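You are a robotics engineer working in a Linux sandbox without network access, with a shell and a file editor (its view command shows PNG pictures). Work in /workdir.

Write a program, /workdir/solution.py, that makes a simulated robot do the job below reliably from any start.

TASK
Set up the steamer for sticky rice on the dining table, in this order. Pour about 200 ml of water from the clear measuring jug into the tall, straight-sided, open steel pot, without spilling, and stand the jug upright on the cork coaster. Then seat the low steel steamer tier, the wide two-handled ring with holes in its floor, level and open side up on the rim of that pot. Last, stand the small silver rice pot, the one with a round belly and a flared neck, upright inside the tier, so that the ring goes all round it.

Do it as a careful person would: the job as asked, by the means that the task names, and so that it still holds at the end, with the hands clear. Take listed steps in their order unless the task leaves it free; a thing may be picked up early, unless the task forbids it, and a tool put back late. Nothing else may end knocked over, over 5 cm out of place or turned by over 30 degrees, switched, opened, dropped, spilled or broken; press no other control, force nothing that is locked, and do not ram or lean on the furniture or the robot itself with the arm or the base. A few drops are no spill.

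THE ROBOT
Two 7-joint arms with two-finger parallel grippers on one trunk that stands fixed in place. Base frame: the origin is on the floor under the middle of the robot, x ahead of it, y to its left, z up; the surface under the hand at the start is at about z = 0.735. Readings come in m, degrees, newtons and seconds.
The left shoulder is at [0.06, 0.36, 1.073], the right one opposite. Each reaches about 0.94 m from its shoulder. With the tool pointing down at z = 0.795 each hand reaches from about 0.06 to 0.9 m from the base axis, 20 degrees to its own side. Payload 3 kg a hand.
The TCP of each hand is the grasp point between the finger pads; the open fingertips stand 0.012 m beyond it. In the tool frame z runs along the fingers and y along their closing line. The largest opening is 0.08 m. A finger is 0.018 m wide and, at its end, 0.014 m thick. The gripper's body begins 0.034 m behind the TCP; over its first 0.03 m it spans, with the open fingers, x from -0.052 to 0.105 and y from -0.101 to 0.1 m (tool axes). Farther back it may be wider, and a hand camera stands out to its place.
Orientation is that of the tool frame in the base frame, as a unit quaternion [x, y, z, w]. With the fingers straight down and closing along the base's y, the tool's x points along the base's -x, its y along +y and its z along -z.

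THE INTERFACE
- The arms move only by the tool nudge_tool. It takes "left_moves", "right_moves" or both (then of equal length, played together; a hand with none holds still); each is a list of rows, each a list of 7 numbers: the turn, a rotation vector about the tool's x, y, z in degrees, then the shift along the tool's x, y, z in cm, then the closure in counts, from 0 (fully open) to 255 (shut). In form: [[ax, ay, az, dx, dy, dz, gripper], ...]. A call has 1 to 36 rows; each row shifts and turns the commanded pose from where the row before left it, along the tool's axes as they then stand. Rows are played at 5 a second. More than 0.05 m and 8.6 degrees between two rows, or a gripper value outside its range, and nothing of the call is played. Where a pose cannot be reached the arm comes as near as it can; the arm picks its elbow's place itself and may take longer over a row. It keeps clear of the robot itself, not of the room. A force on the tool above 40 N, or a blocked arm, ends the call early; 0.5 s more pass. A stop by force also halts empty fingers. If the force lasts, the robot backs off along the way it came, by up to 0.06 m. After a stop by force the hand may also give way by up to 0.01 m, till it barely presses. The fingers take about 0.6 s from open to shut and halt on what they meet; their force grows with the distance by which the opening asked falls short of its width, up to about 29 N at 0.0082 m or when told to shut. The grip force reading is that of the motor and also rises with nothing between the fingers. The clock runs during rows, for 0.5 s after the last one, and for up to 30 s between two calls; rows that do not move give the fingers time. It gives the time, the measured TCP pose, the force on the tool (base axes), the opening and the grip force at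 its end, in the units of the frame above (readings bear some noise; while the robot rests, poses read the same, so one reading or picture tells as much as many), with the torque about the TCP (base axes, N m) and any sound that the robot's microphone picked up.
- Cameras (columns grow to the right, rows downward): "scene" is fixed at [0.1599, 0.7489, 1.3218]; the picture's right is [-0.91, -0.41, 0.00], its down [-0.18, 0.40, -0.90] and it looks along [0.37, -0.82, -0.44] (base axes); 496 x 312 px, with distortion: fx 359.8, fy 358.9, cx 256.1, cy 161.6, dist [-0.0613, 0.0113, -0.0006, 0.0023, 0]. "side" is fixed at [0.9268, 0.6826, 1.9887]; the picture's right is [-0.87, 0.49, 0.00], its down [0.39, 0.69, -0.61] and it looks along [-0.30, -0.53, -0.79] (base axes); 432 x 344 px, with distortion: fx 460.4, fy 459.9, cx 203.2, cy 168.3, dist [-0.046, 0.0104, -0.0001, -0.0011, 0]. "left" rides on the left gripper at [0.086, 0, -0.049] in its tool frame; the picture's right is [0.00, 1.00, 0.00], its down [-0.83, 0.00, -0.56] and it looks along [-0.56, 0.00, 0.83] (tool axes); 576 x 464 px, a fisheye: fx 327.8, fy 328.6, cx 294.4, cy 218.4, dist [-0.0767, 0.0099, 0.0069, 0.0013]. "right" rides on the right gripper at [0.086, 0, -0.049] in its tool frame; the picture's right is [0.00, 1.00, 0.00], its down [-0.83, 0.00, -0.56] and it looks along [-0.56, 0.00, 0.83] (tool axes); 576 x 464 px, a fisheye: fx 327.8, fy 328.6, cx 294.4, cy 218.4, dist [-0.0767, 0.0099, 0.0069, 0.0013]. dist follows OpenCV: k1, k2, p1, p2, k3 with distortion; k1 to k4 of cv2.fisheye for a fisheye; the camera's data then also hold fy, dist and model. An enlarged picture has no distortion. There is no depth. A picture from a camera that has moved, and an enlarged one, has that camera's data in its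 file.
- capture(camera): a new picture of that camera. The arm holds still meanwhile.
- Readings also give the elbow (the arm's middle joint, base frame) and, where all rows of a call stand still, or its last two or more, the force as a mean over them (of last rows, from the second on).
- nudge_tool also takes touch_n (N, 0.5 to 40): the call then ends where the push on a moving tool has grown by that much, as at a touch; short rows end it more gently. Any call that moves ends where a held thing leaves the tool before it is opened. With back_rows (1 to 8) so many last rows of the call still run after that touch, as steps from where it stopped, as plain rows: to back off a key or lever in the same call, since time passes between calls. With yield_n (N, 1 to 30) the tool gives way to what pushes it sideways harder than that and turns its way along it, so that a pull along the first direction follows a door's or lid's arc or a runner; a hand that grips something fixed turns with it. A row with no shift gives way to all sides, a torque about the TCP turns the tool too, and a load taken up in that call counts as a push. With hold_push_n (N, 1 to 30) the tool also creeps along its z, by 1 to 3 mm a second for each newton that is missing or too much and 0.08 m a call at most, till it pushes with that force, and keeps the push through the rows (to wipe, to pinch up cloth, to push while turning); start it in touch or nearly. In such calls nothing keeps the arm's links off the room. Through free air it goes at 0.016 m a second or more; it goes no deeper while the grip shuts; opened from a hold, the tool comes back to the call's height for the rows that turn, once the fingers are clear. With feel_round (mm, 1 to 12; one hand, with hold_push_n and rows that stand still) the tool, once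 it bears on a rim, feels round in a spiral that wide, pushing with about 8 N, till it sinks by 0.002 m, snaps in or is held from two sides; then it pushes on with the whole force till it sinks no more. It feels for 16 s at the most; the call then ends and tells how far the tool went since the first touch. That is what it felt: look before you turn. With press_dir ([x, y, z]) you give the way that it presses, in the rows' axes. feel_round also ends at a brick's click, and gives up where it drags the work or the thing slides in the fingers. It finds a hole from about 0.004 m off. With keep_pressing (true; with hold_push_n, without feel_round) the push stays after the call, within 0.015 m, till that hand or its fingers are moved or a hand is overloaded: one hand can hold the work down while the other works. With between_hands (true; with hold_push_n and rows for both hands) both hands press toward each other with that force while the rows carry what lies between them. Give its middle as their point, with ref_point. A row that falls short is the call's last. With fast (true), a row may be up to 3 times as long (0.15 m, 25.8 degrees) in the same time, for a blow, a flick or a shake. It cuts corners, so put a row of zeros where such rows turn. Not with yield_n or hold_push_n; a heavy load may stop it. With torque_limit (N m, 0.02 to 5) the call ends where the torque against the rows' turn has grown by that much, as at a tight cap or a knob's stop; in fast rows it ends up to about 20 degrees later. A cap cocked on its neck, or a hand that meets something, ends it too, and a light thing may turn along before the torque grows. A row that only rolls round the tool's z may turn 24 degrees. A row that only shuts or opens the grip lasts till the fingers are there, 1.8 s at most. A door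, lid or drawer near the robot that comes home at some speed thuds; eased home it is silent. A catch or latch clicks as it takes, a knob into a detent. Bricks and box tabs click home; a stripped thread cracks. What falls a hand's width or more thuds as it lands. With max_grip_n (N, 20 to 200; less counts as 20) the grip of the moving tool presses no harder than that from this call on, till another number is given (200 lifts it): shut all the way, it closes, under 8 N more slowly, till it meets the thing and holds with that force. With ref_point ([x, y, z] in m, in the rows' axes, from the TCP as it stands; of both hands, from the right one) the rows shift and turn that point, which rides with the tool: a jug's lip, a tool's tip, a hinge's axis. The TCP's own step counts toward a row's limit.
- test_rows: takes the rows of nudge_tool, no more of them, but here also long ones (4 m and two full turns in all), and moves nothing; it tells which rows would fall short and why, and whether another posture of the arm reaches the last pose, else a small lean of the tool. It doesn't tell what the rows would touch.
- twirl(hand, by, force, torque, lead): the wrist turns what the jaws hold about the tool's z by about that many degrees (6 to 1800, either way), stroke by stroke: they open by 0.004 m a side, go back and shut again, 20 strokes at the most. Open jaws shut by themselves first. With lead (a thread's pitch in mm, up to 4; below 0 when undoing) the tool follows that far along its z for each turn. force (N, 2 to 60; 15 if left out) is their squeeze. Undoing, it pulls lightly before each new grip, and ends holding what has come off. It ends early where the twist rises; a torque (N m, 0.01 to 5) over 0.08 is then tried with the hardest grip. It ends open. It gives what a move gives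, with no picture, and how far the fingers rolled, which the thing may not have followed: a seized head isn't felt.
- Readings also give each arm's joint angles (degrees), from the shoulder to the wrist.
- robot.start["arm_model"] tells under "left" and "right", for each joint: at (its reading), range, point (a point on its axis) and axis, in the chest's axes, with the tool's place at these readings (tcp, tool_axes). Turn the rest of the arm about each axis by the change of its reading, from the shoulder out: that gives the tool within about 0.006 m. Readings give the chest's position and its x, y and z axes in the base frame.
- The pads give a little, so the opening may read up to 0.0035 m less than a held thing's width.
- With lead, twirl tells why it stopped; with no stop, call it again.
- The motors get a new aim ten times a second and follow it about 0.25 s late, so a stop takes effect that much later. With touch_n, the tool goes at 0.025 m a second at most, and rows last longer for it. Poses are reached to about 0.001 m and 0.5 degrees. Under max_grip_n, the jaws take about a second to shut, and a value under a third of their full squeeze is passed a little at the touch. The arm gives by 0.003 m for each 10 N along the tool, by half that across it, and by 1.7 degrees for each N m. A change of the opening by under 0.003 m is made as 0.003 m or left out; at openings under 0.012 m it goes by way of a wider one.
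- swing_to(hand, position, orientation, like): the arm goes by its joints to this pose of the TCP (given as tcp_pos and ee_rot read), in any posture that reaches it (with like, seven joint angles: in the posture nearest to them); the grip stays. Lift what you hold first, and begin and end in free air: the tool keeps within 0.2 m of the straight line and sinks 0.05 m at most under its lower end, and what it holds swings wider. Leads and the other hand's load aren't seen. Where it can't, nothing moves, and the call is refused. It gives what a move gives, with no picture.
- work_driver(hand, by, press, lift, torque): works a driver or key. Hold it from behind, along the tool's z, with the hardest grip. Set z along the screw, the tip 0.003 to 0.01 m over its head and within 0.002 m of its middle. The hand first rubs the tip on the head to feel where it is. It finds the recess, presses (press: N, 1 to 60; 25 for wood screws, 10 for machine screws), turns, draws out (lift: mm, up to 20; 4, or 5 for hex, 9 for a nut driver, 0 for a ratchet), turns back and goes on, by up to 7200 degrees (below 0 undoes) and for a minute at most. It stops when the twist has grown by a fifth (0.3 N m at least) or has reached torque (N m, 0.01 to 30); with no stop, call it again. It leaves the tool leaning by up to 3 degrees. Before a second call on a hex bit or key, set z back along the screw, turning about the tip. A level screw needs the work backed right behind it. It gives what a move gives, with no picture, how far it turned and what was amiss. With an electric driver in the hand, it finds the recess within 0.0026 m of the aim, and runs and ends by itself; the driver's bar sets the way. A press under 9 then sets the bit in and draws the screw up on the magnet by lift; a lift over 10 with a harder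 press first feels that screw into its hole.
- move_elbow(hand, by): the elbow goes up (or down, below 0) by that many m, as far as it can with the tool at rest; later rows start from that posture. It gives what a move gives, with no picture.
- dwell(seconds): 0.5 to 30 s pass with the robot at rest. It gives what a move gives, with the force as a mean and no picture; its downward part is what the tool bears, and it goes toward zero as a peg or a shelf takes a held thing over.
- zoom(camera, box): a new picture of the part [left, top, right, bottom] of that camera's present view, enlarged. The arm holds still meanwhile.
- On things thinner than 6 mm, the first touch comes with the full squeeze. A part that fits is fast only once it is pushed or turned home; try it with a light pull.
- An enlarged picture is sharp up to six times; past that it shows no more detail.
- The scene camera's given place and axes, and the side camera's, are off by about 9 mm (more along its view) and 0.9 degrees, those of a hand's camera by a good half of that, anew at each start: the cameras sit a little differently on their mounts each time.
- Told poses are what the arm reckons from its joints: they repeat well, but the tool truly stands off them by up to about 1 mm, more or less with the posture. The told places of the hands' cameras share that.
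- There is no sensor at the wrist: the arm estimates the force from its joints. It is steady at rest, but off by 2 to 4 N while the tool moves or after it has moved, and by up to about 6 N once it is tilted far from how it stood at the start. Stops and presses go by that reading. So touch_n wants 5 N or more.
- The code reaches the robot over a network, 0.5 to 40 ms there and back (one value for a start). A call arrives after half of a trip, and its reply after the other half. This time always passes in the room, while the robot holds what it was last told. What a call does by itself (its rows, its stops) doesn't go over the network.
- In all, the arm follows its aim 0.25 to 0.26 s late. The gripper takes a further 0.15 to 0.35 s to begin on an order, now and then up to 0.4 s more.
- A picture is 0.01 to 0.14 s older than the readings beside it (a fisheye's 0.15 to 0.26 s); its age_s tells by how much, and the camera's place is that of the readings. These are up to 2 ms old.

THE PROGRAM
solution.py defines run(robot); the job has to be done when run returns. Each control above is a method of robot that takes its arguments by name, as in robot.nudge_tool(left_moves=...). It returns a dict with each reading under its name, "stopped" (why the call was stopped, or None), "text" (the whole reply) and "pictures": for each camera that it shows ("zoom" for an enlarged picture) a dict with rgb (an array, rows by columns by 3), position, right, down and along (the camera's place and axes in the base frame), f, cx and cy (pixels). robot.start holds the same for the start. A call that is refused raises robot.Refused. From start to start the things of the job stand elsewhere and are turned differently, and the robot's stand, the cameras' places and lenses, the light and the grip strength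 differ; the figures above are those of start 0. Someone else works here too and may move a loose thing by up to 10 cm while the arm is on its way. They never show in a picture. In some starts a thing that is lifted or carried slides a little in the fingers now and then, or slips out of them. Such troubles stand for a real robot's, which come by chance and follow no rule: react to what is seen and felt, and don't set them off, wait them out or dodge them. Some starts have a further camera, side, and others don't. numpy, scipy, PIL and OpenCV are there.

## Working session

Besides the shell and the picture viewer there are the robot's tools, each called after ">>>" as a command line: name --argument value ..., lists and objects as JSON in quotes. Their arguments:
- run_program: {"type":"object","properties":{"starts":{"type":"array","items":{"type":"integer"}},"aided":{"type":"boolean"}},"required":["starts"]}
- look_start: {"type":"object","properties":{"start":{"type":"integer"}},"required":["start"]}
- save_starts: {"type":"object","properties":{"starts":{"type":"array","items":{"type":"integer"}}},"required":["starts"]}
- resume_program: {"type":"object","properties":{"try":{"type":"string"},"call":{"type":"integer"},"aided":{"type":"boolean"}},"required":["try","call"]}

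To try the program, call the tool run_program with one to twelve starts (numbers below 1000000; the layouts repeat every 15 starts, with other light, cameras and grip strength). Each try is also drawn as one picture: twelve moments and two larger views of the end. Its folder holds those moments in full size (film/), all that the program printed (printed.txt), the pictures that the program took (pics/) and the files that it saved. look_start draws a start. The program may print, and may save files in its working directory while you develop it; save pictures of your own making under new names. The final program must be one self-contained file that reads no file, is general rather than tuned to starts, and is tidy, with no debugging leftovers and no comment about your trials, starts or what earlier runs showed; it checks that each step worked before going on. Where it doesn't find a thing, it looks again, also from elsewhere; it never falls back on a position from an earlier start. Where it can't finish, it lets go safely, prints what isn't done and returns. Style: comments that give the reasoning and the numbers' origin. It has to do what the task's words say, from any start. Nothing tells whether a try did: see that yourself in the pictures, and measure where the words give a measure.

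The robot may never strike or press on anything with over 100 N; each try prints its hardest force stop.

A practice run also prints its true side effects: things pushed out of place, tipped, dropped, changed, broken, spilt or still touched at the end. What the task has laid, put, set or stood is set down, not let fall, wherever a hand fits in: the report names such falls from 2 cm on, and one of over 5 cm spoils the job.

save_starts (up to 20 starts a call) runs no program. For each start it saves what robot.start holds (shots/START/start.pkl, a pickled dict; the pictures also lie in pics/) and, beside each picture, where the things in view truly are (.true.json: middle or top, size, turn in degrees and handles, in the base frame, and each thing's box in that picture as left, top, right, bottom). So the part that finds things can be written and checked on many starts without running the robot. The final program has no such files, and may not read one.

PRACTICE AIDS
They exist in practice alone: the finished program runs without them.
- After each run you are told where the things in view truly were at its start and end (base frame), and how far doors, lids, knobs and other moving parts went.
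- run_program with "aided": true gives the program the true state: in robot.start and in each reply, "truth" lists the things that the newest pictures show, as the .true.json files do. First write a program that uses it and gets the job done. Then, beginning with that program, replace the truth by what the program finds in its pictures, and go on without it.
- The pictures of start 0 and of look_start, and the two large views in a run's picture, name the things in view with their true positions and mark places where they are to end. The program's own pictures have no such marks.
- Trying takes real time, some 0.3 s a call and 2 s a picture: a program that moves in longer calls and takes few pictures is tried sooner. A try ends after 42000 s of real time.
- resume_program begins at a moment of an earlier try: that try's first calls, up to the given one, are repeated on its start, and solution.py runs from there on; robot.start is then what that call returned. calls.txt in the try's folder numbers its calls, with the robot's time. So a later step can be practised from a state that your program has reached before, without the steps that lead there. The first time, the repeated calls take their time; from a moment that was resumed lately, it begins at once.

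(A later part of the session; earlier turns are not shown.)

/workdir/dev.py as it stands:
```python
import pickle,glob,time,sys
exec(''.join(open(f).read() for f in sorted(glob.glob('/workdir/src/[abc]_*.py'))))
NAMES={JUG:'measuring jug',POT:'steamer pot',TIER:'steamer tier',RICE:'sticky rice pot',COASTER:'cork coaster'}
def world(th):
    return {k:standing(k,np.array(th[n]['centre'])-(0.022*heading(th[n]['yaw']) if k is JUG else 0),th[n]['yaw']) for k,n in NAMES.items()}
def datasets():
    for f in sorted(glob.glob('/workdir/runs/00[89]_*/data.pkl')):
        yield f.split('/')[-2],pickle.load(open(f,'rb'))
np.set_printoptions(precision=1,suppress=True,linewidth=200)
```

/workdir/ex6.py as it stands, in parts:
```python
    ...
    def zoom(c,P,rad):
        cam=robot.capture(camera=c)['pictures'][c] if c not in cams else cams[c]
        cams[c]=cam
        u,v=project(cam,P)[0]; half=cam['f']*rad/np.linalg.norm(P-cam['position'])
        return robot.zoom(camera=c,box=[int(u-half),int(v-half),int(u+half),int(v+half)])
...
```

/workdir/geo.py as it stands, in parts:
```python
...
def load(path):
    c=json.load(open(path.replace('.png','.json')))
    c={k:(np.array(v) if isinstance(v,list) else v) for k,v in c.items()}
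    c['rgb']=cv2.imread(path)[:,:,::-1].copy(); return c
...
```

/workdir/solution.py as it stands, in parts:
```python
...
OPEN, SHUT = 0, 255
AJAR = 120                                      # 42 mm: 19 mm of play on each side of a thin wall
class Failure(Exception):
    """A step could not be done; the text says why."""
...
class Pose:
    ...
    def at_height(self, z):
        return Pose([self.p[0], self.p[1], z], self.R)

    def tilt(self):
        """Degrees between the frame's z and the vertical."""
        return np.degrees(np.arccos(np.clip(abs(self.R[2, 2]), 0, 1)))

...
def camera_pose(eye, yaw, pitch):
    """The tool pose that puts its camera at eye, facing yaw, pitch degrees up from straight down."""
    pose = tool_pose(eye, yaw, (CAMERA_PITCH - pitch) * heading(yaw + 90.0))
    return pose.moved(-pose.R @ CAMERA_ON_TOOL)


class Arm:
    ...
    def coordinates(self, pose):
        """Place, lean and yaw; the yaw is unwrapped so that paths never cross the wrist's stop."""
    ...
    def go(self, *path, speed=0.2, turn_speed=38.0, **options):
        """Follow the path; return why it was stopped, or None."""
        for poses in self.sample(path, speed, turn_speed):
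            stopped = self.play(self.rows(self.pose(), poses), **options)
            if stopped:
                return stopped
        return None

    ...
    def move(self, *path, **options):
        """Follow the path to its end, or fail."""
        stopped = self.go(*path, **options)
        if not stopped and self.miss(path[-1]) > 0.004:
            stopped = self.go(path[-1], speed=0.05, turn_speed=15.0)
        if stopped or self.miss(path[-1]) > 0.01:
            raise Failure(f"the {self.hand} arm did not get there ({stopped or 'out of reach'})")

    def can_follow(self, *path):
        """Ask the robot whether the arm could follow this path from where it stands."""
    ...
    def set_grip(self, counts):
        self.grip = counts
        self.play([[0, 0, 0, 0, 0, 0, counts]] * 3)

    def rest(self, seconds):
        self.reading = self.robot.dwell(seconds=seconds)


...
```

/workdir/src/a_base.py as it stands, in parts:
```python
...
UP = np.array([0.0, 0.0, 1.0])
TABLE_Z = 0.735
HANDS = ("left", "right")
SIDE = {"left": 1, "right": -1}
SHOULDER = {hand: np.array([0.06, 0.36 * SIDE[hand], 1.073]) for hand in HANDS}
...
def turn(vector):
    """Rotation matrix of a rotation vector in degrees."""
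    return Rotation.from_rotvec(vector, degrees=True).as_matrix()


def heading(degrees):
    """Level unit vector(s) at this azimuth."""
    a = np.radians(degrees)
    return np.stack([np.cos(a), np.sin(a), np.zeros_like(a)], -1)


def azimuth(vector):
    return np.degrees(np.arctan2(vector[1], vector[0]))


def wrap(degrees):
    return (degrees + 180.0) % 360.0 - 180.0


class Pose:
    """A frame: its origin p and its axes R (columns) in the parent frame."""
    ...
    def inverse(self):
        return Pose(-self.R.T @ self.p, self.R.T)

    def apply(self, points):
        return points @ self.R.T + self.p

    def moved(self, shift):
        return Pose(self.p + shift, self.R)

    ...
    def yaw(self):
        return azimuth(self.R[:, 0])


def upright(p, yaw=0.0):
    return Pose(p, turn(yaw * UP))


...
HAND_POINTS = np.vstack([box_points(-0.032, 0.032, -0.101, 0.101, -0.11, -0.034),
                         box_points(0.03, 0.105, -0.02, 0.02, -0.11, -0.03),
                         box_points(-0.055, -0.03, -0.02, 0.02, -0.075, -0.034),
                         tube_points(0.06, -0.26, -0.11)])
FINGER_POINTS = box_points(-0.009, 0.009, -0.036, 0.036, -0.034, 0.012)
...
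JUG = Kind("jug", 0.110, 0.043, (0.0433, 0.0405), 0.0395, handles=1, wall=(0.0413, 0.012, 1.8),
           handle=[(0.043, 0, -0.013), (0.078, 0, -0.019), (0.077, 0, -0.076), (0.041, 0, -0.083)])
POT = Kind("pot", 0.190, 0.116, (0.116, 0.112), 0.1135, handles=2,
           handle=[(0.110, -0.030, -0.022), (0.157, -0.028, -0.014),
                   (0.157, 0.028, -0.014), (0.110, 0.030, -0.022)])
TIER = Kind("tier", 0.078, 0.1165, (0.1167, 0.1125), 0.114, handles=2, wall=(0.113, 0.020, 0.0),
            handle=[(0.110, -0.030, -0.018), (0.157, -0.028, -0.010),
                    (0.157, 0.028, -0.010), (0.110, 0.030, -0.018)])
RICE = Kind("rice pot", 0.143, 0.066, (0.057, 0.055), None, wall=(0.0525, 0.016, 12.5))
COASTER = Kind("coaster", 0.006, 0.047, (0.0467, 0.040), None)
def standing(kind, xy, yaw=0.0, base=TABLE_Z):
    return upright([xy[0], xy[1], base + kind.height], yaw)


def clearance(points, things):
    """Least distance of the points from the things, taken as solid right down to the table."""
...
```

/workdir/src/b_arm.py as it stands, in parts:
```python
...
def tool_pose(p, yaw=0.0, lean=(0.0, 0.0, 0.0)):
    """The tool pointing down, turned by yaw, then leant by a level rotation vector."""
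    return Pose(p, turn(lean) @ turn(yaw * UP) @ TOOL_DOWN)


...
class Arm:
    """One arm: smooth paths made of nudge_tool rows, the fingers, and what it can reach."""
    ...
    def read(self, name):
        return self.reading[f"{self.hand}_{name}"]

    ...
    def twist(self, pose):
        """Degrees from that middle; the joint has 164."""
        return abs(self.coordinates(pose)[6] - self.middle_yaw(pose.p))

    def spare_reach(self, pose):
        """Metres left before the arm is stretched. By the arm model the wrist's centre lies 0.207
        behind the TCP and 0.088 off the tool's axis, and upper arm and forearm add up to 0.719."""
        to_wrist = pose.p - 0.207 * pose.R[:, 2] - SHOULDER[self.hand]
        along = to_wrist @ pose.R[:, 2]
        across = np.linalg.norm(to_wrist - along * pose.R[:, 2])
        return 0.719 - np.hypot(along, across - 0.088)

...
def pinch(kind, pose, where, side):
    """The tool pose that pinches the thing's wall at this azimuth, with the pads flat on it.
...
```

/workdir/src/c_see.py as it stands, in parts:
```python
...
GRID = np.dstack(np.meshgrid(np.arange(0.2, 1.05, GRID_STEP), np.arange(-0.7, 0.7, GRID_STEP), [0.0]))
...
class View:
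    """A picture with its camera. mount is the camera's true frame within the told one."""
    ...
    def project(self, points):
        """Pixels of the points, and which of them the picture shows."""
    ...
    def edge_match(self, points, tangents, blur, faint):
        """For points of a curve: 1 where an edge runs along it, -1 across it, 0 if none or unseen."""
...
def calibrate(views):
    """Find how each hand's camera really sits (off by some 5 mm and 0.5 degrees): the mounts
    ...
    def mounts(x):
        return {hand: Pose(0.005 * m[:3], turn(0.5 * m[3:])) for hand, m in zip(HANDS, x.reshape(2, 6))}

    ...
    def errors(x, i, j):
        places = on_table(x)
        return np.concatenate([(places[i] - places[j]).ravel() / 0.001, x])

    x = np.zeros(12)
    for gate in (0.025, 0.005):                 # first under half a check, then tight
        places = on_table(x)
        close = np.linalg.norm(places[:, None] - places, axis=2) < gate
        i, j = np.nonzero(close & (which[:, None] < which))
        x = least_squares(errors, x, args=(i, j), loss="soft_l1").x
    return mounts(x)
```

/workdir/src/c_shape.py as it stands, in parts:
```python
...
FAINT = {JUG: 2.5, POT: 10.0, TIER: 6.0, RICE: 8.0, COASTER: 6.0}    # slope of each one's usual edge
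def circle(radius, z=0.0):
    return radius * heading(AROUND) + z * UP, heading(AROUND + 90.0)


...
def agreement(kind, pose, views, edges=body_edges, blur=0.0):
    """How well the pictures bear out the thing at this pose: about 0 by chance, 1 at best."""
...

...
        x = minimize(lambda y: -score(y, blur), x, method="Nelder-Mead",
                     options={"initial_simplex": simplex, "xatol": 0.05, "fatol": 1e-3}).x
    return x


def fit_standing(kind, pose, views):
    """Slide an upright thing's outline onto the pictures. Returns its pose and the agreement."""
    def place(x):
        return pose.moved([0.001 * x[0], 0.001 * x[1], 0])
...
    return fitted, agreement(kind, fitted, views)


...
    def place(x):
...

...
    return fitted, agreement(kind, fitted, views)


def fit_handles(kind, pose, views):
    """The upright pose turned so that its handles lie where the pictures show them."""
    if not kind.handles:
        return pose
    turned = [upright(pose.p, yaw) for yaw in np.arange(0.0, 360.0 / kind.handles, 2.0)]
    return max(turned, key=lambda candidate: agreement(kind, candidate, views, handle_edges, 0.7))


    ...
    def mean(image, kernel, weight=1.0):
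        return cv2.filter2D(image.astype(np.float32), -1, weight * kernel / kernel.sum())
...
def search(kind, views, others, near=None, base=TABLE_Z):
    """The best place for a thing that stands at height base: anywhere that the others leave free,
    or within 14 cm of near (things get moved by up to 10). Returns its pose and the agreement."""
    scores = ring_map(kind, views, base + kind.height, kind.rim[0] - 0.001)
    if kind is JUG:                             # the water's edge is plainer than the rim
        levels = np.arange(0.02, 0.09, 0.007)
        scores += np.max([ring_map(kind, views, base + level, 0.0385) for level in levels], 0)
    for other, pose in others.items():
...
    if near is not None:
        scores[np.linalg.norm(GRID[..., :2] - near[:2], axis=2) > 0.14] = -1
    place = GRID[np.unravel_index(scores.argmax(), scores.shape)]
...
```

```bash
cd /workdir; python - <<'E'
import re
s=open('src/c_see.py').read()
s=s.replace("return mounts(x), len(i), np.median(np.abs(errors(x, i, j))), x","return mounts(x)")
open('src/c_see.py','w').write(s)

s=open('src/c_shape.py').read()
old=s[s.index("def best_fit"):s.index("def fit_handles")]
new='''def best_fit(score, *ranges):
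    """The offsets (mm or degrees) that maximise score(offsets, blur): the best of a grid over the
    ranges in blurred pictures, then refined in ever sharper ones."""
    grid = np.stack(np.meshgrid(*ranges), -1).reshape(-1, len(ranges))
    x = max(grid, key=lambda y: score(y, 3.0))
    for blur, step in ((3.0, 2.0), (1.2, 1.0), (0.0, 0.5)):
        simplex = x + step * np.vstack([np.zeros(len(x)), np.eye(len(x))])
        x = minimize(lambda y: -score(y, blur), x, method="Nelder-Mead",
                     options={"initial_simplex": simplex, "xatol": 0.05, "fatol": 1e-3}).x
    return x


def fit_standing(kind, pose, views):
    """Slide an upright thing's outline onto the pictures. Returns its pose and the agreement."""
    def place(x):
        return pose.moved([0.001 * x[0], 0.001 * x[1], 0])
    near = np.arange(-6.0, 7.0, 3.0)
    fitted = place(best_fit(lambda x, blur: agreement(kind, place(x), views, blur=blur), near, near))
    return fitted, agreement(kind, fitted, views)


def fit_held(kind, pose, tool, views):
    """The same for a thing in the fingers, which may sag about the wall's tangent, swing about the
    closing line and slide down; it gets a little sideways play for the cameras' errors."""
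    def place(x):
        hinge = turn(x[0] * tool.R[:, 0] + x[1] * tool.R[:, 1])
        return Pose(tool.p + hinge @ (pose.p - tool.p) + tool.R @ x[2:] / 1000, hinge @ pose.R)

    def score(x, blur):
        return agreement(kind, place(x), views, blur=blur) - 0.002 * (x[2] ** 2 + x[3] ** 2)
    angles = np.arange(-8.0, 9.0, 2.0)
    fitted = place(best_fit(score, angles, angles, [0.0], [0.0], np.arange(-3.0, 13.0, 3.0)))
    return fitted, agreement(kind, fitted, views)


'''
s=s.replace(old,new)
s=s.replace('''    for other, pose in others.items():
        room = 0.9 * (other.radius + kind.radius) if COASTER not in (kind, other) else 0
        scores[np.linalg.norm(GRID[..., :2] - pose.p[:2], axis=2) < room] = -1
''','''    for other, pose in others.items():
        if base == TABLE_Z and other is not kind and COASTER not in (kind, other):
            scores[np.linalg.norm(GRID[..., :2] - pose.p[:2], axis=2) < 0.9 * (other.radius + kind.radius)] = -1
''')
s=s.replace("return (*fit_standing(kind, standing(kind, place, base=base), views), scores.max())","return fit_standing(kind, standing(kind, place, base=base), views)")
open('src/c_shape.py','w').write(s)
E
cat > src/c_water.py <<'E'
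# ----------------------------------------------------------------------------------------------
# The water
# ----------------------------------------------------------------------------------------------
WANTED_ML = 200.0
JUG_DEPTH = 0.106                               # inside; the radius grows from 36.6 to 40.5 mm


def inner_radius(level):
    return 0.0366 + (0.0405 - 0.0366) * level / JUG_DEPTH


def ml_at(level):
    """Volume of the cone's frustum up to this level."""
    low, high = inner_radius(0.0), inner_radius(level)
    return 1e6 * np.pi * level * (low * low + low * high + high * high) / 3


def ml_kept(tilt):
    """What the jug can hold at this tilt: thin slices, each cut off by the level of the lip."""
    level = (np.arange(200) + 0.5) * JUG_DEPTH / 200
    radius = inner_radius(level)
    edge = inner_radius(JUG_DEPTH) - (JUG_DEPTH - level) / np.tan(np.radians(tilt))
    half = np.arccos(np.clip(edge / radius, -1, 1))
    return 1e6 * JUG_DEPTH * np.mean(radius ** 2 * (half - np.sin(2 * half) / 2))


def tilt_keeping(ml):
    return brentq(lambda tilt: ml_kept(tilt) - np.clip(ml, 1.0, 480.0), 1.0, 92.0)


def water_in(jug, views):
    """Millilitres in the jug, from the level ring where the water meets the glass, and how well
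    the pictures show that ring."""
    def shown(level):
        points, tangents = circle(inner_radius(level))
        middle = jug.apply((level - JUG_DEPTH) * UP)
        return np.mean([view.edge_match(points + middle, tangents, 0.7, FAINT[JUG])[0] for view in views])
    level = max(np.arange(0.005, 0.098, 0.00025), key=shown)
    return ml_at(level), shown(level)


E
cat > src/d_plan.py <<'E'
# ----------------------------------------------------------------------------------------------
# Planning. All three things are taken by a pinch of the wall just under the rim: they are too wide
# for the jaws, and the jug's thin handle would let it swing.
# ----------------------------------------------------------------------------------------------
GOES_ON = {JUG: COASTER, TIER: POT, RICE: TIER}
TIER_FLOOR = 0.004                              # thickness
CARRY_GAP = 0.03                                # between a carried thing's foot and the highest rim
LIP_AHEAD = 0.03                                # of the pot's middle: the stream runs back under the jug


def seat(kind, things, yaw=0.0):
    """The pose in which the thing is to end."""
    under = things[GOES_ON[kind]]
    base = under.p[2] - (TIER.height - TIER_FLOOR if kind is RICE else 0.0)
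    return standing(kind, under.p, yaw, base)


def carry_height(kind, things):
    """Height of the thing's top at which it passes over all the others."""
    return max(pose.p[2] for other, pose in things.items() if other is not kind) + CARRY_GAP + kind.height


def ease(arm, kind, pose, tool, things):
    """How comfortably the hand holds the thing at this pose and can lift it to the carrying height:
    1 with 3 cm of room, 4 cm of reach and 50 degrees of wrist to spare, under 0 if it can't."""
    beside = {other: place for other, place in things.items()
              if other is not kind and np.linalg.norm((place.p - pose.p)[:2]) > 0.06}
    room = clearance(tool.apply(np.vstack([HAND_POINTS, FINGER_POINTS])), beside)
    lifted = tool.moved((carry_height(kind, things) - pose.p[2]) * UP)
    reach = min(arm.spare_reach(tool), arm.spare_reach(lifted))
    return min(1.0, (room - 0.003) / 0.03, reach / 0.04, (155.0 - arm.twist(tool)) / 50.0)


def plan_pinch(arm, kind, things):
    """The best pinch of the thing where it stands: (ease, tool pose)."""
    pose, options = things[kind], []
    # With its middle on this side of the hand, the jug pours away from the arm and the others
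    # reach the pot with the pinch toward the shoulder, both with the wrist near mid range.
    side = -SIDE[arm.hand] if kind is JUG else SIDE[arm.hand]
    toward_shoulder = azimuth(SHOULDER[arm.hand] - pose.p)
    for where in np.arange(0.0, 360.0, 5.0):
        from_handle = wrap(where - pose.yaw())
        if kind is JUG:     # the lip lies opposite the pinch, and the handle must stay out of the stream
            allowed, liked = 40 <= abs(from_handle) <= 115, from_handle * side < 0      # and out of the view
        else:               # the near side saves reach and lies away from the table's clutter
            allowed = not kind.handles or 35 <= abs(from_handle) <= 145
            liked = np.cos(np.radians(where - toward_shoulder))
        if allowed:
            tool = pinch(kind, pose, where, side)
            value = ease(arm, kind, pose, tool, things)
            options.append((value + 0.3 * liked - 0.0005 * arm.twist(tool), value, tool))
    return max(options, key=lambda option: option[0])[1:]


def plan_seat(arm, kind, in_hand, things, yaw_now):
    """The best turn of the held thing on its seat: (ease, the thing's pose)."""
    options = []
    for change in np.arange(-180.0, 180.0, 10.0):
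        pose = seat(kind, things, yaw_now + change)
        value = ease(arm, kind, pose, pose @ in_hand.inverse(), things)
        if kind is JUG:     # its handle needs room too
            others = {other: place for other, place in things.items() if other not in (JUG, COASTER)}
            value = min(value, clearance(pose.apply(np.vstack(JUG.bars)), others) / 0.05)
        options.append((value - 0.001 * abs(change), value, pose))
    return max(options, key=lambda option: option[0])[1:]


def pouring_pose(in_hand, pot, yaw, tilt):
    """The tool pose that tips the held jug straight away from the pinch, its lip over the pot and as
    low as it can be with 12 mm between the pot's rim and the jug or the hand: a short fall stays
    together. yaw is the tool's before it tips."""
    away = np.array([0.0, np.sign(in_hand.p[1]), 0.0])
    way = tool_pose(pot.p, yaw).R @ away
    tool = tool_pose(pot.p + LIP_AHEAD * way, yaw, tilt * np.cross(UP, way))
    tool = tool.moved(-tool.R @ (in_hand.p + JUG.radius * away))
    points = tool.apply(np.vstack([HAND_POINTS, in_hand.apply(JUG.points)])) - pot.p
    # Within 12 mm of the rim's circle a point needs the full gap, and ever less farther off.
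    off = np.abs(np.hypot(points[:, 0], points[:, 1]) - np.mean(POT.rim))
    lift = np.max(0.012 - points[:, 2] - 2.0 * np.maximum(off - 0.012, 0))
    return tool.moved(max(lift, 0.0) * UP)


E
cat > t6.py <<'E'
from dev import *
import json
exec(open('src/d_plan.py').read())
class R: start={}
rng=np.random.default_rng(0)
print([(t,round(ml_kept(t))) for t in range(30,91,5)], ml_at(.106))
def free(W,k):
    return all(np.linalg.norm((W[k].p-p.p)[:2])>k.radius+q.radius+0.02 and (not k.bars or clearance(W[k].apply(np.vstack(k.bars)),{q:p})>0.01) and (not q.bars or clearance(p.apply(np.vstack(q.bars)),{k:W[k]})>0.01) for q,p in W.items() if q is not k)
for s in range(15):
  th={}
  for f in glob.glob(f'shots/{s}/pics/*.true.json'):
      for t in json.load(open(f))['things']: th[t['name']]=t
  for rep in range(int(sys.argv[1])):
    W=world(th); out=[]; tag=''
    if rep:
        while True:
            W=world(th); k=list(W)[rng.integers(5)]; d=rng.uniform(.05,.1)*heading(rng.uniform(0,360)); W[k]=upright(W[k].p+d,W[k].yaw()+rng.uniform(-30,30))
            if free(W,k): break
        tag=f'{k.name} to {W[k].p[0]:.2f} {W[k].p[1]:.2f}'
    worst=1
    for k in (JUG,TIER,RICE):
        best=-9
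        for h in (HANDS if k is TIER else ('left',)):
            a=Arm(R,h); e,g=plan_pinch(a,k,W); ih=g.inverse()@W[k]
            e2,p=plan_seat(a,k,ih,W,W[k].yaw()); best=max(best,min(e,e2))
            out.append(f'{k.name[:3]}{h[0]} {e:.1f} tw{a.twist(g):.0f} {e2:.1f} turn{wrap(p.yaw()-W[k].yaw()):.0f}')
            if k is JUG:
                az=azimuth(W[POT].p-SHOULDER[h])
                out.append('pour '+'/'.join('%.0f'%(1000*min(a.spare_reach(pouring_pose(ih,W[POT],az-d,t).moved(0.04*UP*(t==25))) for t in (25,40,55,70,80))) for d in (0,20,40)))
                if s==0 and rep==0: print([(t,round(float((pouring_pose(ih,W[POT],az,t)@Pose(ih.p+[0,-.043,0])).p[2]-.925),3)) for t in range(20,91,5)])
        W[k]=p; worst=min(worst,best)
    if not rep or worst<0.5: print(s,tag,' | '.join(out))
E
python t6.py 8
```

```text
[(30, 379), (35, 355), (40, 328), (45, 298), (50, 262), (55, 219), (60, 173), (65, 129), (70, 90), (75, 55), (80, 27), (85, 6), (90, 0)] 495.3073305080041
[(20, 0.062), (25, 0.063), (30, 0.061), (35, 0.054), (40, 0.047), (45, 0.041), (50, 0.034), (55, 0.027), (60, 0.019), (65, 0.012), (70, 0.005), (75, 0.011), (80, 0.017), (85, 0.022), (90, 0.028)]
0  jugl 1.0 tw24 1.0 turn-50 | pour 56/81/92 | tiel 1.0 tw55 1.0 turn0 | tier 1.0 tw43 1.0 turn0 | ricl 1.0 tw38 1.0 turn0
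0 coaster to 0.52 0.16 jugl 1.0 tw24 0.5 turn-100 | pour 56/81/92 | tiel 1.0 tw55 1.0 turn0 | tier 1.0 tw43 1.0 turn0 | ricl 1.0 tw38 1.0 turn0
0 jug to 0.57 0.02 jugl 0.4 tw137 1.0 turn40 | pour 56/81/92 | tiel 1.0 tw55 1.0 turn0 | tier 1.0 tw43 1.0 turn0 | ricl 1.0 tw38 1.0 turn0
1  jugl 0.7 tw122 1.0 turn-20 | pour 56/81/92 | tiel 1.0 tw36 1.0 turn0 | tier 1.0 tw84 1.0 turn0 | ricl 1.0 tw40 1.0 turn0
1 rice pot to 0.49 0.23 jugl 0.5 tw132 0.9 turn140 | pour 56/81/92 | tiel 1.0 tw36 1.0 turn0 | tier 1.0 tw84 1.0 turn0 | ricl 1.0 tw37 1.0 turn0
2  jugl 0.8 tw117 0.8 turn-170 | pour 95/121/132 | tiel 1.0 tw37 1.0 turn0 | tier 1.0 tw33 1.0 turn20 | ricl 1.0 tw35 1.0 turn0
3  jugl 1.0 tw22 0.6 turn-60 | pour 39/64/75 | tiel 1.0 tw37 1.0 turn0 | tier 1.0 tw38 1.0 turn0 | ricl 1.0 tw36 1.0 turn0
4  jugl 1.0 tw20 0.6 turn150 | pour 39/64/75 | tiel 1.0 tw40 1.0 turn0 | tier 1.0 tw72 1.0 turn0 | ricl 1.0 tw37 1.0 turn0
5  jugl 1.0 tw19 1.0 turn-30 | pour 39/64/75 | tiel 1.0 tw23 1.0 turn0 | tier 1.0 tw33 1.0 turn0 | ricl 1.0 tw40 1.0 turn0
6  jugl 1.0 tw101 1.0 turn10 | pour 39/64/75 | tiel 1.0 tw38 1.0 turn0 | tier 1.0 tw33 1.0 turn0 | ricl 1.0 tw37 1.0 turn0
6 pot to 0.66 0.08 jugl 1.0 tw101 0.5 turn-20 | pour 110/137/148 | tiel 1.0 tw38 1.0 turn0 | tier 1.0 tw33 1.0 turn0 | ricl 1.0 tw37 1.0 turn0
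7  jugl 1.0 tw23 0.5 turn-90 | pour -5/18/29 | tiel 1.0 tw37 1.0 turn0 | tier 1.0 tw35 1.0 turn20 | ricl 1.0 tw39 1.0 turn0
7 pot to 0.75 0.16 jugl 1.0 tw1 0.5 turn-110 | pour 55/80/91 | tiel 1.0 tw37 1.0 turn0 | tier 1.0 tw35 1.0 turn50 | ricl 1.0 tw28 1.0 turn0
7 tier to 0.41 -0.35 jugl 1.0 tw23 0.5 turn-90 | pour -5/18/29 | tiel 1.0 tw35 1.0 turn0 | tier 1.0 tw35 1.0 turn20 | ricl 1.0 tw39 1.0 turn0
7 tier to 0.51 -0.45 jugl 1.0 tw23 0.5 turn-90 | pour -5/18/29 | tiel -0.5 tw44 1.0 turn0 | tier 1.0 tw33 1.0 turn30 | ricl 1.0 tw39 1.0 turn0
7 pot to 0.88 0.07 jugl 1.0 tw1 0.5 turn-50 | pour -91/-68/-57 | tiel 1.0 tw37 0.8 turn30 | tier 1.0 tw35 -0.5 turn40 | ricl 1.0 tw39 -0.5 turn-10
7 tier to 0.53 -0.42 jugl 1.0 tw23 0.5 turn-90 | pour -5/18/29 | tiel -0.2 tw46 1.0 turn0 | tier 1.0 tw36 1.0 turn30 | ricl 1.0 tw39 1.0 turn0
8  jugl 1.0 tw24 0.7 turn-80 | pour 56/81/92 | tiel 1.0 tw40 1.0 turn0 | tier 1.0 tw38 1.0 turn0 | ricl 1.0 tw39 1.0 turn0
9  jugl 1.0 tw26 0.3 turn-80 | pour 10/34/45 | tiel 1.0 tw38 1.0 turn0 | tier 1.0 tw1 0.6 turn50 | ricl 1.0 tw39 1.0 turn0
9 jug to 0.46 -0.02 jugl 1.0 tw0 0.4 turn-50 | pour 10/34/45 | tiel 1.0 tw38 1.0 turn0 | tier 1.0 tw1 0.6 turn50 | ricl 1.0 tw39 1.0 turn0
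10  jugl 0.7 tw120 1.0 turn30 | pour 56/81/92 | tiel 1.0 tw57 1.0 turn0 | tier 1.0 tw67 1.0 turn0 | ricl 1.0 tw36 1.0 turn0
10 pot to 0.70 0.11 jugl 0.3 tw130 1.0 turn30 | pour 87/113/124 | tiel 1.0 tw57 1.0 turn0 | tier 1.0 tw67 1.0 turn0 | ricl 1.0 tw36 1.0 turn0
11  jugl 1.0 tw26 1.0 turn-20 | pour 10/34/45 | tiel 1.0 tw50 1.0 turn0 | tier 1.0 tw47 0.6 turn10 | ricl 1.0 tw37 1.0 turn0
12  jugl 1.0 tw2 0.6 turn-70 | pour 56/81/92 | tiel 1.0 tw37 1.0 turn0 | tier 1.0 tw6 1.0 turn40 | ricl 1.0 tw37 1.0 turn0
13  jugl 1.0 tw54 1.0 turn50 | pour 100/126/138 | tiel 1.0 tw39 1.0 turn0 | tier 1.0 tw39 1.0 turn0 | ricl 1.0 tw40 1.0 turn0
14  jugl 1.0 tw62 0.7 turn0 | pour 56/81/92 | tiel 1.0 tw39 1.0 turn0 | tier 1.0 tw8 1.0 turn30 | ricl 1.0 tw37 1.0 turn0
14 coaster to 0.55 0.11 jugl 1.0 tw62 0.4 turn-60 | pour 56/81/92 | tiel 1.0 tw39 1.0 turn0 | tier 1.0 tw8 1.0 turn30 | ricl 1.0 tw37 1.0 turn0
```

```bash
cd /workdir; cat > src/e_job.py <<'E'
# ----------------------------------------------------------------------------------------------
# The job. One hand works while the other watches from the side, so every look is a stereo pair.
# ----------------------------------------------------------------------------------------------
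SURE = {JUG: 0.26, POT: 0.3, TIER: 0.3, RICE: 0.3, COASTER: 0.26}    # agreement that proves a thing
SEATED = {JUG: 0.008, TIER: 0.005, RICE: 0.02}  # how far off its seat's middle a thing may end
TRIES = 5


def parked(hand):
    return tool_pose([0.42, 0.45 * SIDE[hand], 1.2])


def apart(a, b):
    return np.linalg.norm((a.p - b.p)[:2])


class Job:
    def __init__(self, robot):
        self.robot = robot
        self.arms = {hand: Arm(robot, hand) for hand in HANDS}
        self.mounts = {hand: Pose((0, 0, 0)) for hand in HANDS}
        self.things = {}                        # the pose in which each thing last stood
        self.arm = self.watcher = self.watcher_view = None
        self.held = self.in_hand = None         # what the working hand holds, and its pose in the tool frame
        self.first_ml = None                    # what the jug held at first
        self.poured_ml = 0.0

    # -- Looking ---------------------------------------------------------------------------------
    def picture(self, arm):
        arm.rest(0.5)                           # a picture is up to 0.26 s older than its camera's place
        return View(self.robot.capture(camera=arm.hand)["pictures"][arm.hand], self.mounts[arm.hand])

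    def close_up(self, arm, view, point, radius):
        """An enlarged picture of what lies about the point, by a camera that still has this view."""
        rows, columns = view.rgb.shape[:2]
        half = view.focal[0] * radius / np.linalg.norm(point - view.camera.p)
        u, v = np.clip(view.project(point)[0], 0, [columns, rows])
        box = np.clip([u - half, v - half, u + half, v + half], 0, [columns, rows] * 2)
        reply = self.robot.zoom(camera=arm.hand, box=[int(edge) for edge in box])
        return View(reply["pictures"]["zoom"], self.mounts[arm.hand])

    def look(self, point):
        """The working hand's picture, and the watching hand's of what lies about the point."""
        return [self.picture(self.arm), self.close_up(self.watcher, self.watcher_view, point, 0.19)]

    def survey(self):
        """Look over the table from both hands, calibrate their cameras and find all five things."""
        shots = [(hand, self.robot.start["pictures"][hand]) for hand in HANDS]
        for hand, arm in self.arms.items():
            arm.move(parked(hand))
        for shift in (0.0, -0.08, 0.08):        # if something isn't found, look again from elsewhere
            for hand, arm in self.arms.items():
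                side = SIDE[hand]
                # Widely different turns tell the camera's shift from its tilt.
                for pose in (tool_pose([0.62 + shift, 0.15 * side, 1.17], -90.0 * side),
                             tool_pose([0.58 + shift, 0.12 * side, 1.17], 40.0 * side),
                             camera_pose([0.5 + shift / 2, 0.17 * side, 1.22], 0.0, 0.0),
                             camera_pose([0.42 + shift, 0.45 * side, 1.27], -70.0 * side, 50.0)):
                    arm.move(pose)
                    arm.rest(0.5)
                    shots.append((hand, self.robot.capture(camera=hand)["pictures"][hand]))
                arm.move(parked(hand))
            self.mounts = calibrate([(hand, View(picture)) for hand, picture in shots])
            views = [View(picture, self.mounts[hand]) for hand, picture in shots]
            self.things, missing = {}, []
            for kind in (POT, TIER, RICE, COASTER, JUG):        # the plainest first
                pose, sure = search(kind, views, self.things)
                if sure > SURE[kind]:
                    self.things[kind] = fit_handles(kind, pose, views)
                else:
                    missing.append(kind.name)
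            if not missing:
                return
        raise Failure(f"the {' and the '.join(missing)} could not be found")

    def locate(self, kind, views):
        """Bring a standing thing's place up to date; returns how far it lay from where it was
        thought to be, or None if these views don't show it."""
        old = self.things[kind]
        pose, sure = fit_standing(kind, old, views)
        if sure < SURE[kind] + 0.1:             # it may have been moved
            found = search(kind, views, self.things, old.p, old.p[2] - kind.height)
            if found[1] > sure + 0.03:
                pose, sure = found
        if sure < SURE[kind]:
            return None
        self.things[kind] = upright(pose.p, old.yaw())
        return apart(pose, old)

    def view_from_above(self, point, yaw):
        """Put the working hand's camera 0.28 m over the point, looking down as steeply as it can."""
        for pitch in (10.0, 25.0, 40.0, 50.0):
            eye = point + 0.28 * (UP - np.tan(np.radians(pitch)) * heading(yaw))
            pose = camera_pose(eye, yaw, pitch)
            if self.arm.spare_reach(pose) > 0.03:
                break
        self.travel(pose)

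    def find(self, kind):
        """Look closely at a thing and at its handles; if it isn't there, search for it from elsewhere,
        on its seat as well as on the table."""
        for offset in (0.0, 50.0, -50.0):
            last = self.things[kind].p
            self.view_from_above(last, azimuth(last - SHOULDER[self.arm.hand]) + offset)
            views = self.look(last)
            if self.locate(kind, views) is None:
                places = [search(kind, views, self.things)]
                if kind in GOES_ON:
                    on_seat = seat(kind, self.things).p
                    places.append(search(kind, views, self.things, on_seat, on_seat[2] - kind.height))
                pose, sure = max(places, key=lambda place: place[1])
                if sure < SURE[kind]:
                    continue
                self.things[kind] = pose
            if kind.handles:
                pose = self.things[kind]
                views[0] = self.close_up(self.arm, views[0], pose.p - 0.02 * UP, kind.radius + 0.06)
                self.things[kind] = fit_handles(kind, pose, views)
            return
        raise Failure(f"the {kind.name} is not to be seen standing upright")

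    def load(self):
        """The pose of the held thing."""
        return self.arm.pose() @ self.in_hand

    def check_load(self, views):
        """See how the held thing hangs in the fingers now."""
        tool = self.arm.pose()
        pose, sure = fit_held(self.held, self.load(), tool, views)
        if not self.gripping():
            raise Failure(f"the {self.held.name} is no longer in the fingers")
        if sure > SURE[self.held]:
            self.in_hand = tool.inverse() @ pose

    # -- Handling --------------------------------------------------------------------------------
    def gripping(self):
        """Whether a wall, 2 to 5 mm thick, keeps the shut fingers apart."""
        return self.arm.grip == SHUT and 0.0008 < self.arm.read("opening") < 0.012

    def travel(self, goal):
        """Take the empty hand to the goal by way of a height that clears all the things."""
        here = self.arm.pose()
        clear = max(pose.p[2] for pose in self.things.values()) + 0.07
        self.arm.move(here.at_height(max(here.p[2], clear)), goal.at_height(max(goal.p[2], clear)), goal)

    def choose_hands(self, kind):
        """Give the thing to the hand that manages both ends best, and post the other one 0.5 m to the
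        side of the work. Only the left hand reaches far enough to pour."""
        def merit(arm):
            value, tool = plan_pinch(arm, kind, self.things)
            in_hand = tool.inverse() @ self.things[kind]
            value = min(value, plan_seat(arm, kind, in_hand, self.things, 0.0)[0])
            return value - 0.2 * np.linalg.norm(self.things[kind].p - SHOULDER[arm.hand])
        self.arm = self.arms["left"] if kind is JUG else max(self.arms.values(), key=merit)
        self.watcher = next(arm for arm in self.arms.values() if arm is not self.arm)
        places = np.array([self.things[other].p for other in (kind, GOES_ON[kind], POT)])
        side = SIDE[self.watcher.hand]
        eye = np.array([0.42, side * (max(side * places[:, 1]) + 0.45), 1.27])
        sight = (places.min(0) + places.max(0)) / 2 - eye
        self.watcher.move(camera_pose(eye, azimuth(sight), np.degrees(np.arctan2(np.hypot(*sight[:2]), -sight[2]))))
        self.watcher_view = self.picture(self.watcher)

    def take(self, kind):
        """Pinch the thing and lift it to the carrying height."""
        self.arm.set_grip(AJAR)
        self.find(kind)
        value, tool = plan_pinch(self.arm, kind, self.things)
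        if value < 0:
            raise Failure(f"there is no room or reach to take the {kind.name}")
        grasp = self.things[kind].inverse() @ tool
        self.travel(tool.moved(0.12 * UP))
        # Someone may move it meanwhile: look with the fingertips just over the rim, and again astride it.
        for height in (0.045, 0.0):
            goal = (self.things[kind] @ grasp).moved(height * UP)
            if height:
                self.arm.move(goal, speed=0.1)
            else:
                self.arm.move(goal.at_height(self.arm.pose().p[2] - 0.005), goal, speed=0.025, touch_n=12)
            moved = self.locate(kind, self.look(self.things[kind].p - 0.04 * UP))
            if moved is None or moved > 0.01:
                raise Failure(f"the {kind.name} has moved")
        self.arm.set_grip(SHUT)
        if not self.gripping():
            raise Failure(f"the fingers missed the wall of the {kind.name}")
        # The shutting pads square the wall, so the middle comes to lie on their closing line.
        self.held, self.in_hand = kind, grasp.inverse()
        tool = self.arm.pose()
        self.arm.move(tool.moved(0.02 * UP), speed=0.03)
        self.arm.move(tool.moved((carry_height(kind, self.things) - self.things[kind].p[2]) * UP), speed=0.08)
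        self.check_load(self.look(self.load().p - 0.04 * UP))

    def carry(self, goal):
        """Take the held thing, level and at the carrying height, in a straight line to over the goal."""
        def tool(pose):
            return pose.at_height(carry_height(self.held, self.things)) @ self.in_hand.inverse()
        start = upright(self.load().p, self.load().yaw())
        by = self.arm.coordinates(tool(goal))[6] - self.arm.coordinates(tool(start))[6]
        path = [upright(start.p + share * (goal.p - start.p), start.yaw() + share * by)
                for share in np.linspace(0, 1, 9)]
        self.arm.move(*map(tool, path), speed=0.1, turn_speed=30.0)

    def hold_at(self, pose, speed=0.06):
        self.arm.move(pose @ self.in_hand.inverse(), speed=speed, turn_speed=10.0)

    def set_down(self, pose):
        """Lower the held thing from just over this pose till it stands, let go and lift the hand."""
        tool = pose @ self.in_hand.inverse()
        for _ in range(3):                      # the force reading is rough: a touch far too high is tried again
            self.arm.go(tool.moved(-0.005 * UP), speed=0.012, touch_n=8)
            if self.arm.pose().p[2] < tool.p[2] + 0.005:
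                break
        self.things[self.held] = upright(self.load().p, self.load().yaw()).at_height(pose.p[2])
        self.release()

    def release(self):
        self.arm.set_grip(AJAR)
        self.held = None
        self.arm.move(self.arm.pose().moved(0.06 * UP), speed=0.06)

    def put(self):
        """Stand the held thing on its seat, looking at both on the way down."""
        kind, under = self.held, GOES_ON[self.held]
        for _ in range(TRIES):
            value, goal = plan_seat(self.arm, kind, self.in_hand, self.things, self.load().yaw())
            if value < 0:
                raise Failure(f"there is no room or reach to put the {kind.name} on the {under.name}")
            self.carry(goal)
            for gap in (None, 0.02):
                if gap:
                    self.hold_at(seat(kind, self.things, goal.yaw()).moved(gap * UP))
                views = self.look((self.load().p + self.things[under].p) / 2)
                self.check_load(views)
                moved = self.locate(under, views)
                if moved is None:
                    raise Failure(f"the {under.name} is not where it was")
                if moved > 0.01:
                    break
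            else:
                goal = seat(kind, self.things, goal.yaw())
                self.hold_at(goal.moved(0.01 * UP))
                self.set_down(goal)
                return
        raise Failure(f"the {under.name} keeps moving")

    def recover(self):
        """After a mishap: stand what is still held back where it came from, and clear the hand."""
        if self.held and self.gripping():
            home = self.things[self.held]
            self.carry(home)
            self.hold_at(home.moved(0.015 * UP))
            self.set_down(home)
        else:
            self.release()
        self.travel(parked(self.arm.hand))

    # -- Pouring ---------------------------------------------------------------------------------
    def measure(self):
        """Millilitres in the held jug."""
        self.arm.rest(2.0)                      # till the sloshing has died down
        views = self.look(self.load().p - 0.05 * UP)
        self.check_load(views)
        return water_in(self.load(), views)[0]

    def tip(self, ml_now, ml_left):
        """Tip the jug over the pot till it keeps ml_left, and bring it back upright."""
        brim, last = tilt_keeping(ml_now), tilt_keeping(ml_left - 12.0)
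        ready, close = brim - 23.0, brim - 13.0
        start = self.arm.pose()

        def pose(tilt):
            return pouring_pose(self.in_hand, self.things[POT], yaw, tilt)
        for _ in range(TRIES):
            along = azimuth(self.things[POT].p - SHOULDER[self.arm.hand])
            for yaw in (along, along - 20.0, along - 40.0):     # turned inward, it needs less reach
                path = [pose(ready).moved(0.035 * UP), *map(pose, np.linspace(close, last, 5))]
                if min(map(self.arm.spare_reach, path)) > 0.025 and self.arm.can_follow(*path):
                    break
            else:
                raise Failure("the pot is out of reach for pouring")
            self.arm.move(path[0], speed=0.08, turn_speed=25.0)
            self.arm.move(pose(ready).moved(0.01 * UP), pose(close), speed=0.05, turn_speed=10.0)
            moved = self.locate(POT, self.look(self.things[POT].p))
            if moved is not None and moved < 0.006:
                break
            self.arm.move(path[0], speed=0.05, turn_speed=15.0)
            if moved is None:
                self.arm.move(start, speed=0.08, turn_speed=25.0)
                raise Failure("the pot is not where it was")
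        else:
            raise Failure("the pot keeps moving")
        # Briskly, at 15 degrees a second: a thin, slow stream clings to the jug and runs down it.
        stopped = self.arm.go(*map(pose, np.linspace(close, last, 15)[1:]), turn_speed=15.0)
        if not stopped:
            self.arm.rest(1.0)
        self.arm.move(*map(pose, np.linspace(last if not stopped else close, close, 8)), turn_speed=40.0)
        self.arm.rest(2.0)                      # the last drops fall into the pot
        self.arm.move(path[0], speed=0.05, turn_speed=15.0)
        self.arm.move(start, speed=0.08, turn_speed=25.0)

    def pour(self):
        for _ in range(3):
            ml = self.measure()
            if self.first_ml is None:
                self.first_ml = ml
            self.poured_ml = self.first_ml - ml
            if self.poured_ml > WANTED_ML - 25.0 or ml < 25.0:
                return
            self.tip(ml, self.first_ml - WANTED_ML)

    # -- The three steps -------------------------------------------------------------------------
    def is_seated(self, kind):
        """See from above whether the thing stands in the middle of its seat."""
        self.find(kind)
        goal = seat(kind, self.things)
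        return apart(self.things[kind], goal) < SEATED[kind] and abs(self.things[kind].p[2] - goal.p[2]) < 0.003

    def bring(self, kind):
        """Bring a thing to its seat (the jug by way of the pot), starting anew after a mishap."""
        why = None
        for _ in range(TRIES):
            try:
                self.choose_hands(kind)
                self.find(GOES_ON[kind]) if why else None
                self.take(kind)
                if kind is JUG:
                    self.pour()
                self.put()
                if self.is_seated(kind):
                    self.travel(parked(self.arm.hand))
                    return
                raise Failure(f"the {kind.name} stands off the middle of the {GOES_ON[kind].name}")
            except (Failure, self.robot.Refused) as trouble:
                why = trouble
                print(f"Starting the step anew: {why}.")
                self.recover()
        raise Failure(why)


def run(robot):
    job = Job(robot)
    steps = {JUG: "pour the water and stand the jug on the coaster",
             TIER: "seat the tier on the pot",
             RICE: "stand the rice pot in the tier"}
    try:
        job.survey()
        for kind in list(steps):
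            job.bring(kind)
            del steps[kind]
    except (Failure, robot.Refused) as why:
        print(f"Stopped: {why}. Not done: {'; '.join(steps.values())}.")
        return
    print(f"Done; about {job.poured_ml:.0f} ml were poured.")
E
cat > hook.py <<'E'


# ===== development hooks =====
import pickle,time as _time
LOG=[]; NAMES={JUG:'measuring jug',POT:'steamer pot',TIER:'steamer tier',RICE:'sticky rice pot',COASTER:'cork coaster'}
STATE={'t':0,'truth':{},'n':0}
np.set_printoptions(precision=1,suppress=True,linewidth=200)
def say(*a): STATE['log'].write('[%.0f #%d] '%(STATE['t'],STATE['n'])+' '.join(map(str,a))+'\n'); STATE['log'].flush()
class Spy:
    def __init__(s,r): s.r=r; s.start=r.start; s.Refused=r.Refused
    def __getattr__(s,name):
        f=getattr(s.r,name)
        def g(**k):
            out=f(**k); STATE['n']+=1; STATE['t']=out.get('t',STATE['t'])
            for t in out.get('truth') or []: STATE['truth'][t['name']]=t
            if out.get('stopped'): say('STOP',out['stopped'][:200], {q:out[q] for q in out if q.endswith(('opening','wrist_force'))})
            if name=='test_rows' and 'would fall short' in out['text']: say('TEST',out['text'][:300])
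            for key in out:
                if 'sound' in key and out[key]: say('SOUND',out[key])
            return out
        return g
_vi=View.__init__
def _v(s,picture,mount=Pose((0,0,0))):
    _vi(s,picture,mount); s.src=({k:v for k,v in picture.items()},(mount.p,mount.R))
View.__init__=_v
def err(kind,pose):
    t=STATE['truth'].get(NAMES[kind])
    if not t: return ''
    c=pose.apply(np.array([0.022 if kind is JUG else 0,0,-kind.height/2]))
    return 'err %s yaw %+.0f tilt %s/%.1f'%(1000*(c-np.array(t['centre'])),wrap((pose.yaw()-t['yaw'])*kind.handles)/max(kind.handles,1),t.get('tilt'),pose.tilt())
def rec(tag,kind,views,**k):
    LOG.append(dict(tag=tag,kind=kind.name,views=[v.src for v in views] if len(views)<3 else None,truth=dict(STATE['truth']),t=STATE['t'],things={q.name:(p.p,p.R) for q,p in STATE['job'].things.items()},**{a:((b.p,b.R) if isinstance(b,Pose) else b) for a,b in k.items()}))
_fs=fit_standing
def fit_standing(kind,pose,views):
    p,a=_fs(kind,pose,views); say('  stand',kind.name,'L%d'%len(LOG),'%.4f %.4f %.3f'%tuple(p.p),'d%.1f'%(1000*apart(p,pose)),'a%.2f'%a,[round(agreement(kind,p,[v]),2) for v in views] if len(views)<3 else '',err(kind,p)); rec('stand',kind,views,start=pose,pose=p,a=a); return p,a
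_fh=fit_held
def fit_held(kind,pose,tool,views):
    p,a=_fh(kind,pose,tool,views); ih=tool.inverse()@p; ax=-ih.R[:,2]
    wall=ih.inverse().p
    say('  held',kind.name,'L%d'%len(LOG),'a%.2f'%a,[round(agreement(kind,p,[v]),2) for v in views],'axis',np.degrees(np.arcsin(ax[:2])),'r %.1f depth %.1f x %.1f'%(1000*np.hypot(*wall[:2]),-1000*wall[2],1000*ih.p[0]),'open',STATE['job'].arm.read('opening'),err(kind,p)); rec('held',kind,views,start=pose,pose=p,tool=tool,a=a); return p,a
_wi=water_in
def water_in(jug,views):
    r=_wi(jug,views); say('  water','L%d'%len(LOG),'%.0f ml a%.2f'%r,['%.0f %.2f'%_wi(jug,[v]) for v in views]); rec('water',JUG,views,pose=jug,ml=r[0]); return r
_fha=fit_handles
def fit_handles(kind,pose,views):
    p=_fha(kind,pose,views)
    if kind.handles: say('  handles',kind.name,'%.0f'%p.yaw(),err(kind,p)); rec('handles',kind,views,pose=p)
    return p
def _trace(name):
    f=getattr(Job,name)
    def g(s,*a,**k):
        say(name,*[x.name if isinstance(x,Kind) else round(x) if isinstance(x,float) else '' for x in a],s.arm.hand if s.arm else '', 'z %.4f'%s.load().p[2] if name=='release' and s.held else '')
        try: return f(s,*a,**k)
        except Failure as e: say('FAIL in',name,e); raise
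    setattr(Job,name,g)
for _n in ('take','put','tip','recover','is_seated','release','set_down'): _trace(_n)
_ji=Job.__init__
def _j(s,r): _ji(s,r); STATE['job']=s
Job.__init__=_j
_run=run
def run(robot):
    STATE['log']=open('log.txt','w')
    for t in robot.start.get('truth') or []: STATE['truth'][t['name']]=t
    try: _run(Spy(robot))
    finally:
        say('end'); pickle.dump(LOG,open('log.pkl','wb'))
E
cat > build.sh <<'E'
#!/bin/bash
cd /workdir
cat src/0_head.py src/[a-e]_*.py > solution.py
[ "$1" = dev ] && cat hook.py >> solution.py
python -m pyflakes solution.py 2>/dev/null; python -c "import solution"; wc -l solution.py
E
chmod +x build.sh; echo '"""Set up the steamer."""' > src/0_head.py; ./build.sh dev
```

```text
1086 solution.py
```

>>> run_program --starts '[0]' --aided true

```text
start 0: the program ran to its end; ended at 487 s after 282 calls; force stops 0; side effects: none; picture: runs/010_start0/film.png
truly, at the start (base frame, m): measuring jug middle [0.5, 0.04, 0.79], turned 90.0 degrees; steamer pot middle [0.74, 0.13, 0.83], turned 90.0 degrees; cork coaster middle [0.46, 0.14, 0.738], turned 90.0 degrees; steamer tier middle [0.522, -0.221, 0.774], turned -22.0 degrees; sticky rice pot middle [0.521, 0.311, 0.806], turned -76.0 degrees
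truly, at the end (base frame, m): measuring jug middle [0.474, 0.151, 0.796], turned 36.0 degrees; steamer pot middle [0.74, 0.13, 0.83], turned 90.0 degrees; cork coaster middle [0.46, 0.14, 0.738], turned 90.0 degrees; steamer tier middle [0.534, -0.239, 0.774], turned -40.0 degrees; sticky rice pot middle [0.521, 0.311, 0.806], turned -76.0 degrees; plastic box lid middle [0.725, -0.625, 0.988], turned 130.0 degrees
Starting the step anew: the pot is not where it was.
Starting the step anew: the pot is not where it was.
Starting the step anew: the pot is not where it was.
Starting the step anew: the pot is not where it was.
Starting the step anew: the pot is not where it was.
Stopped: the pot is not where it was. Not done: seat the tier on the pot; stand the rice pot in the tier.
```

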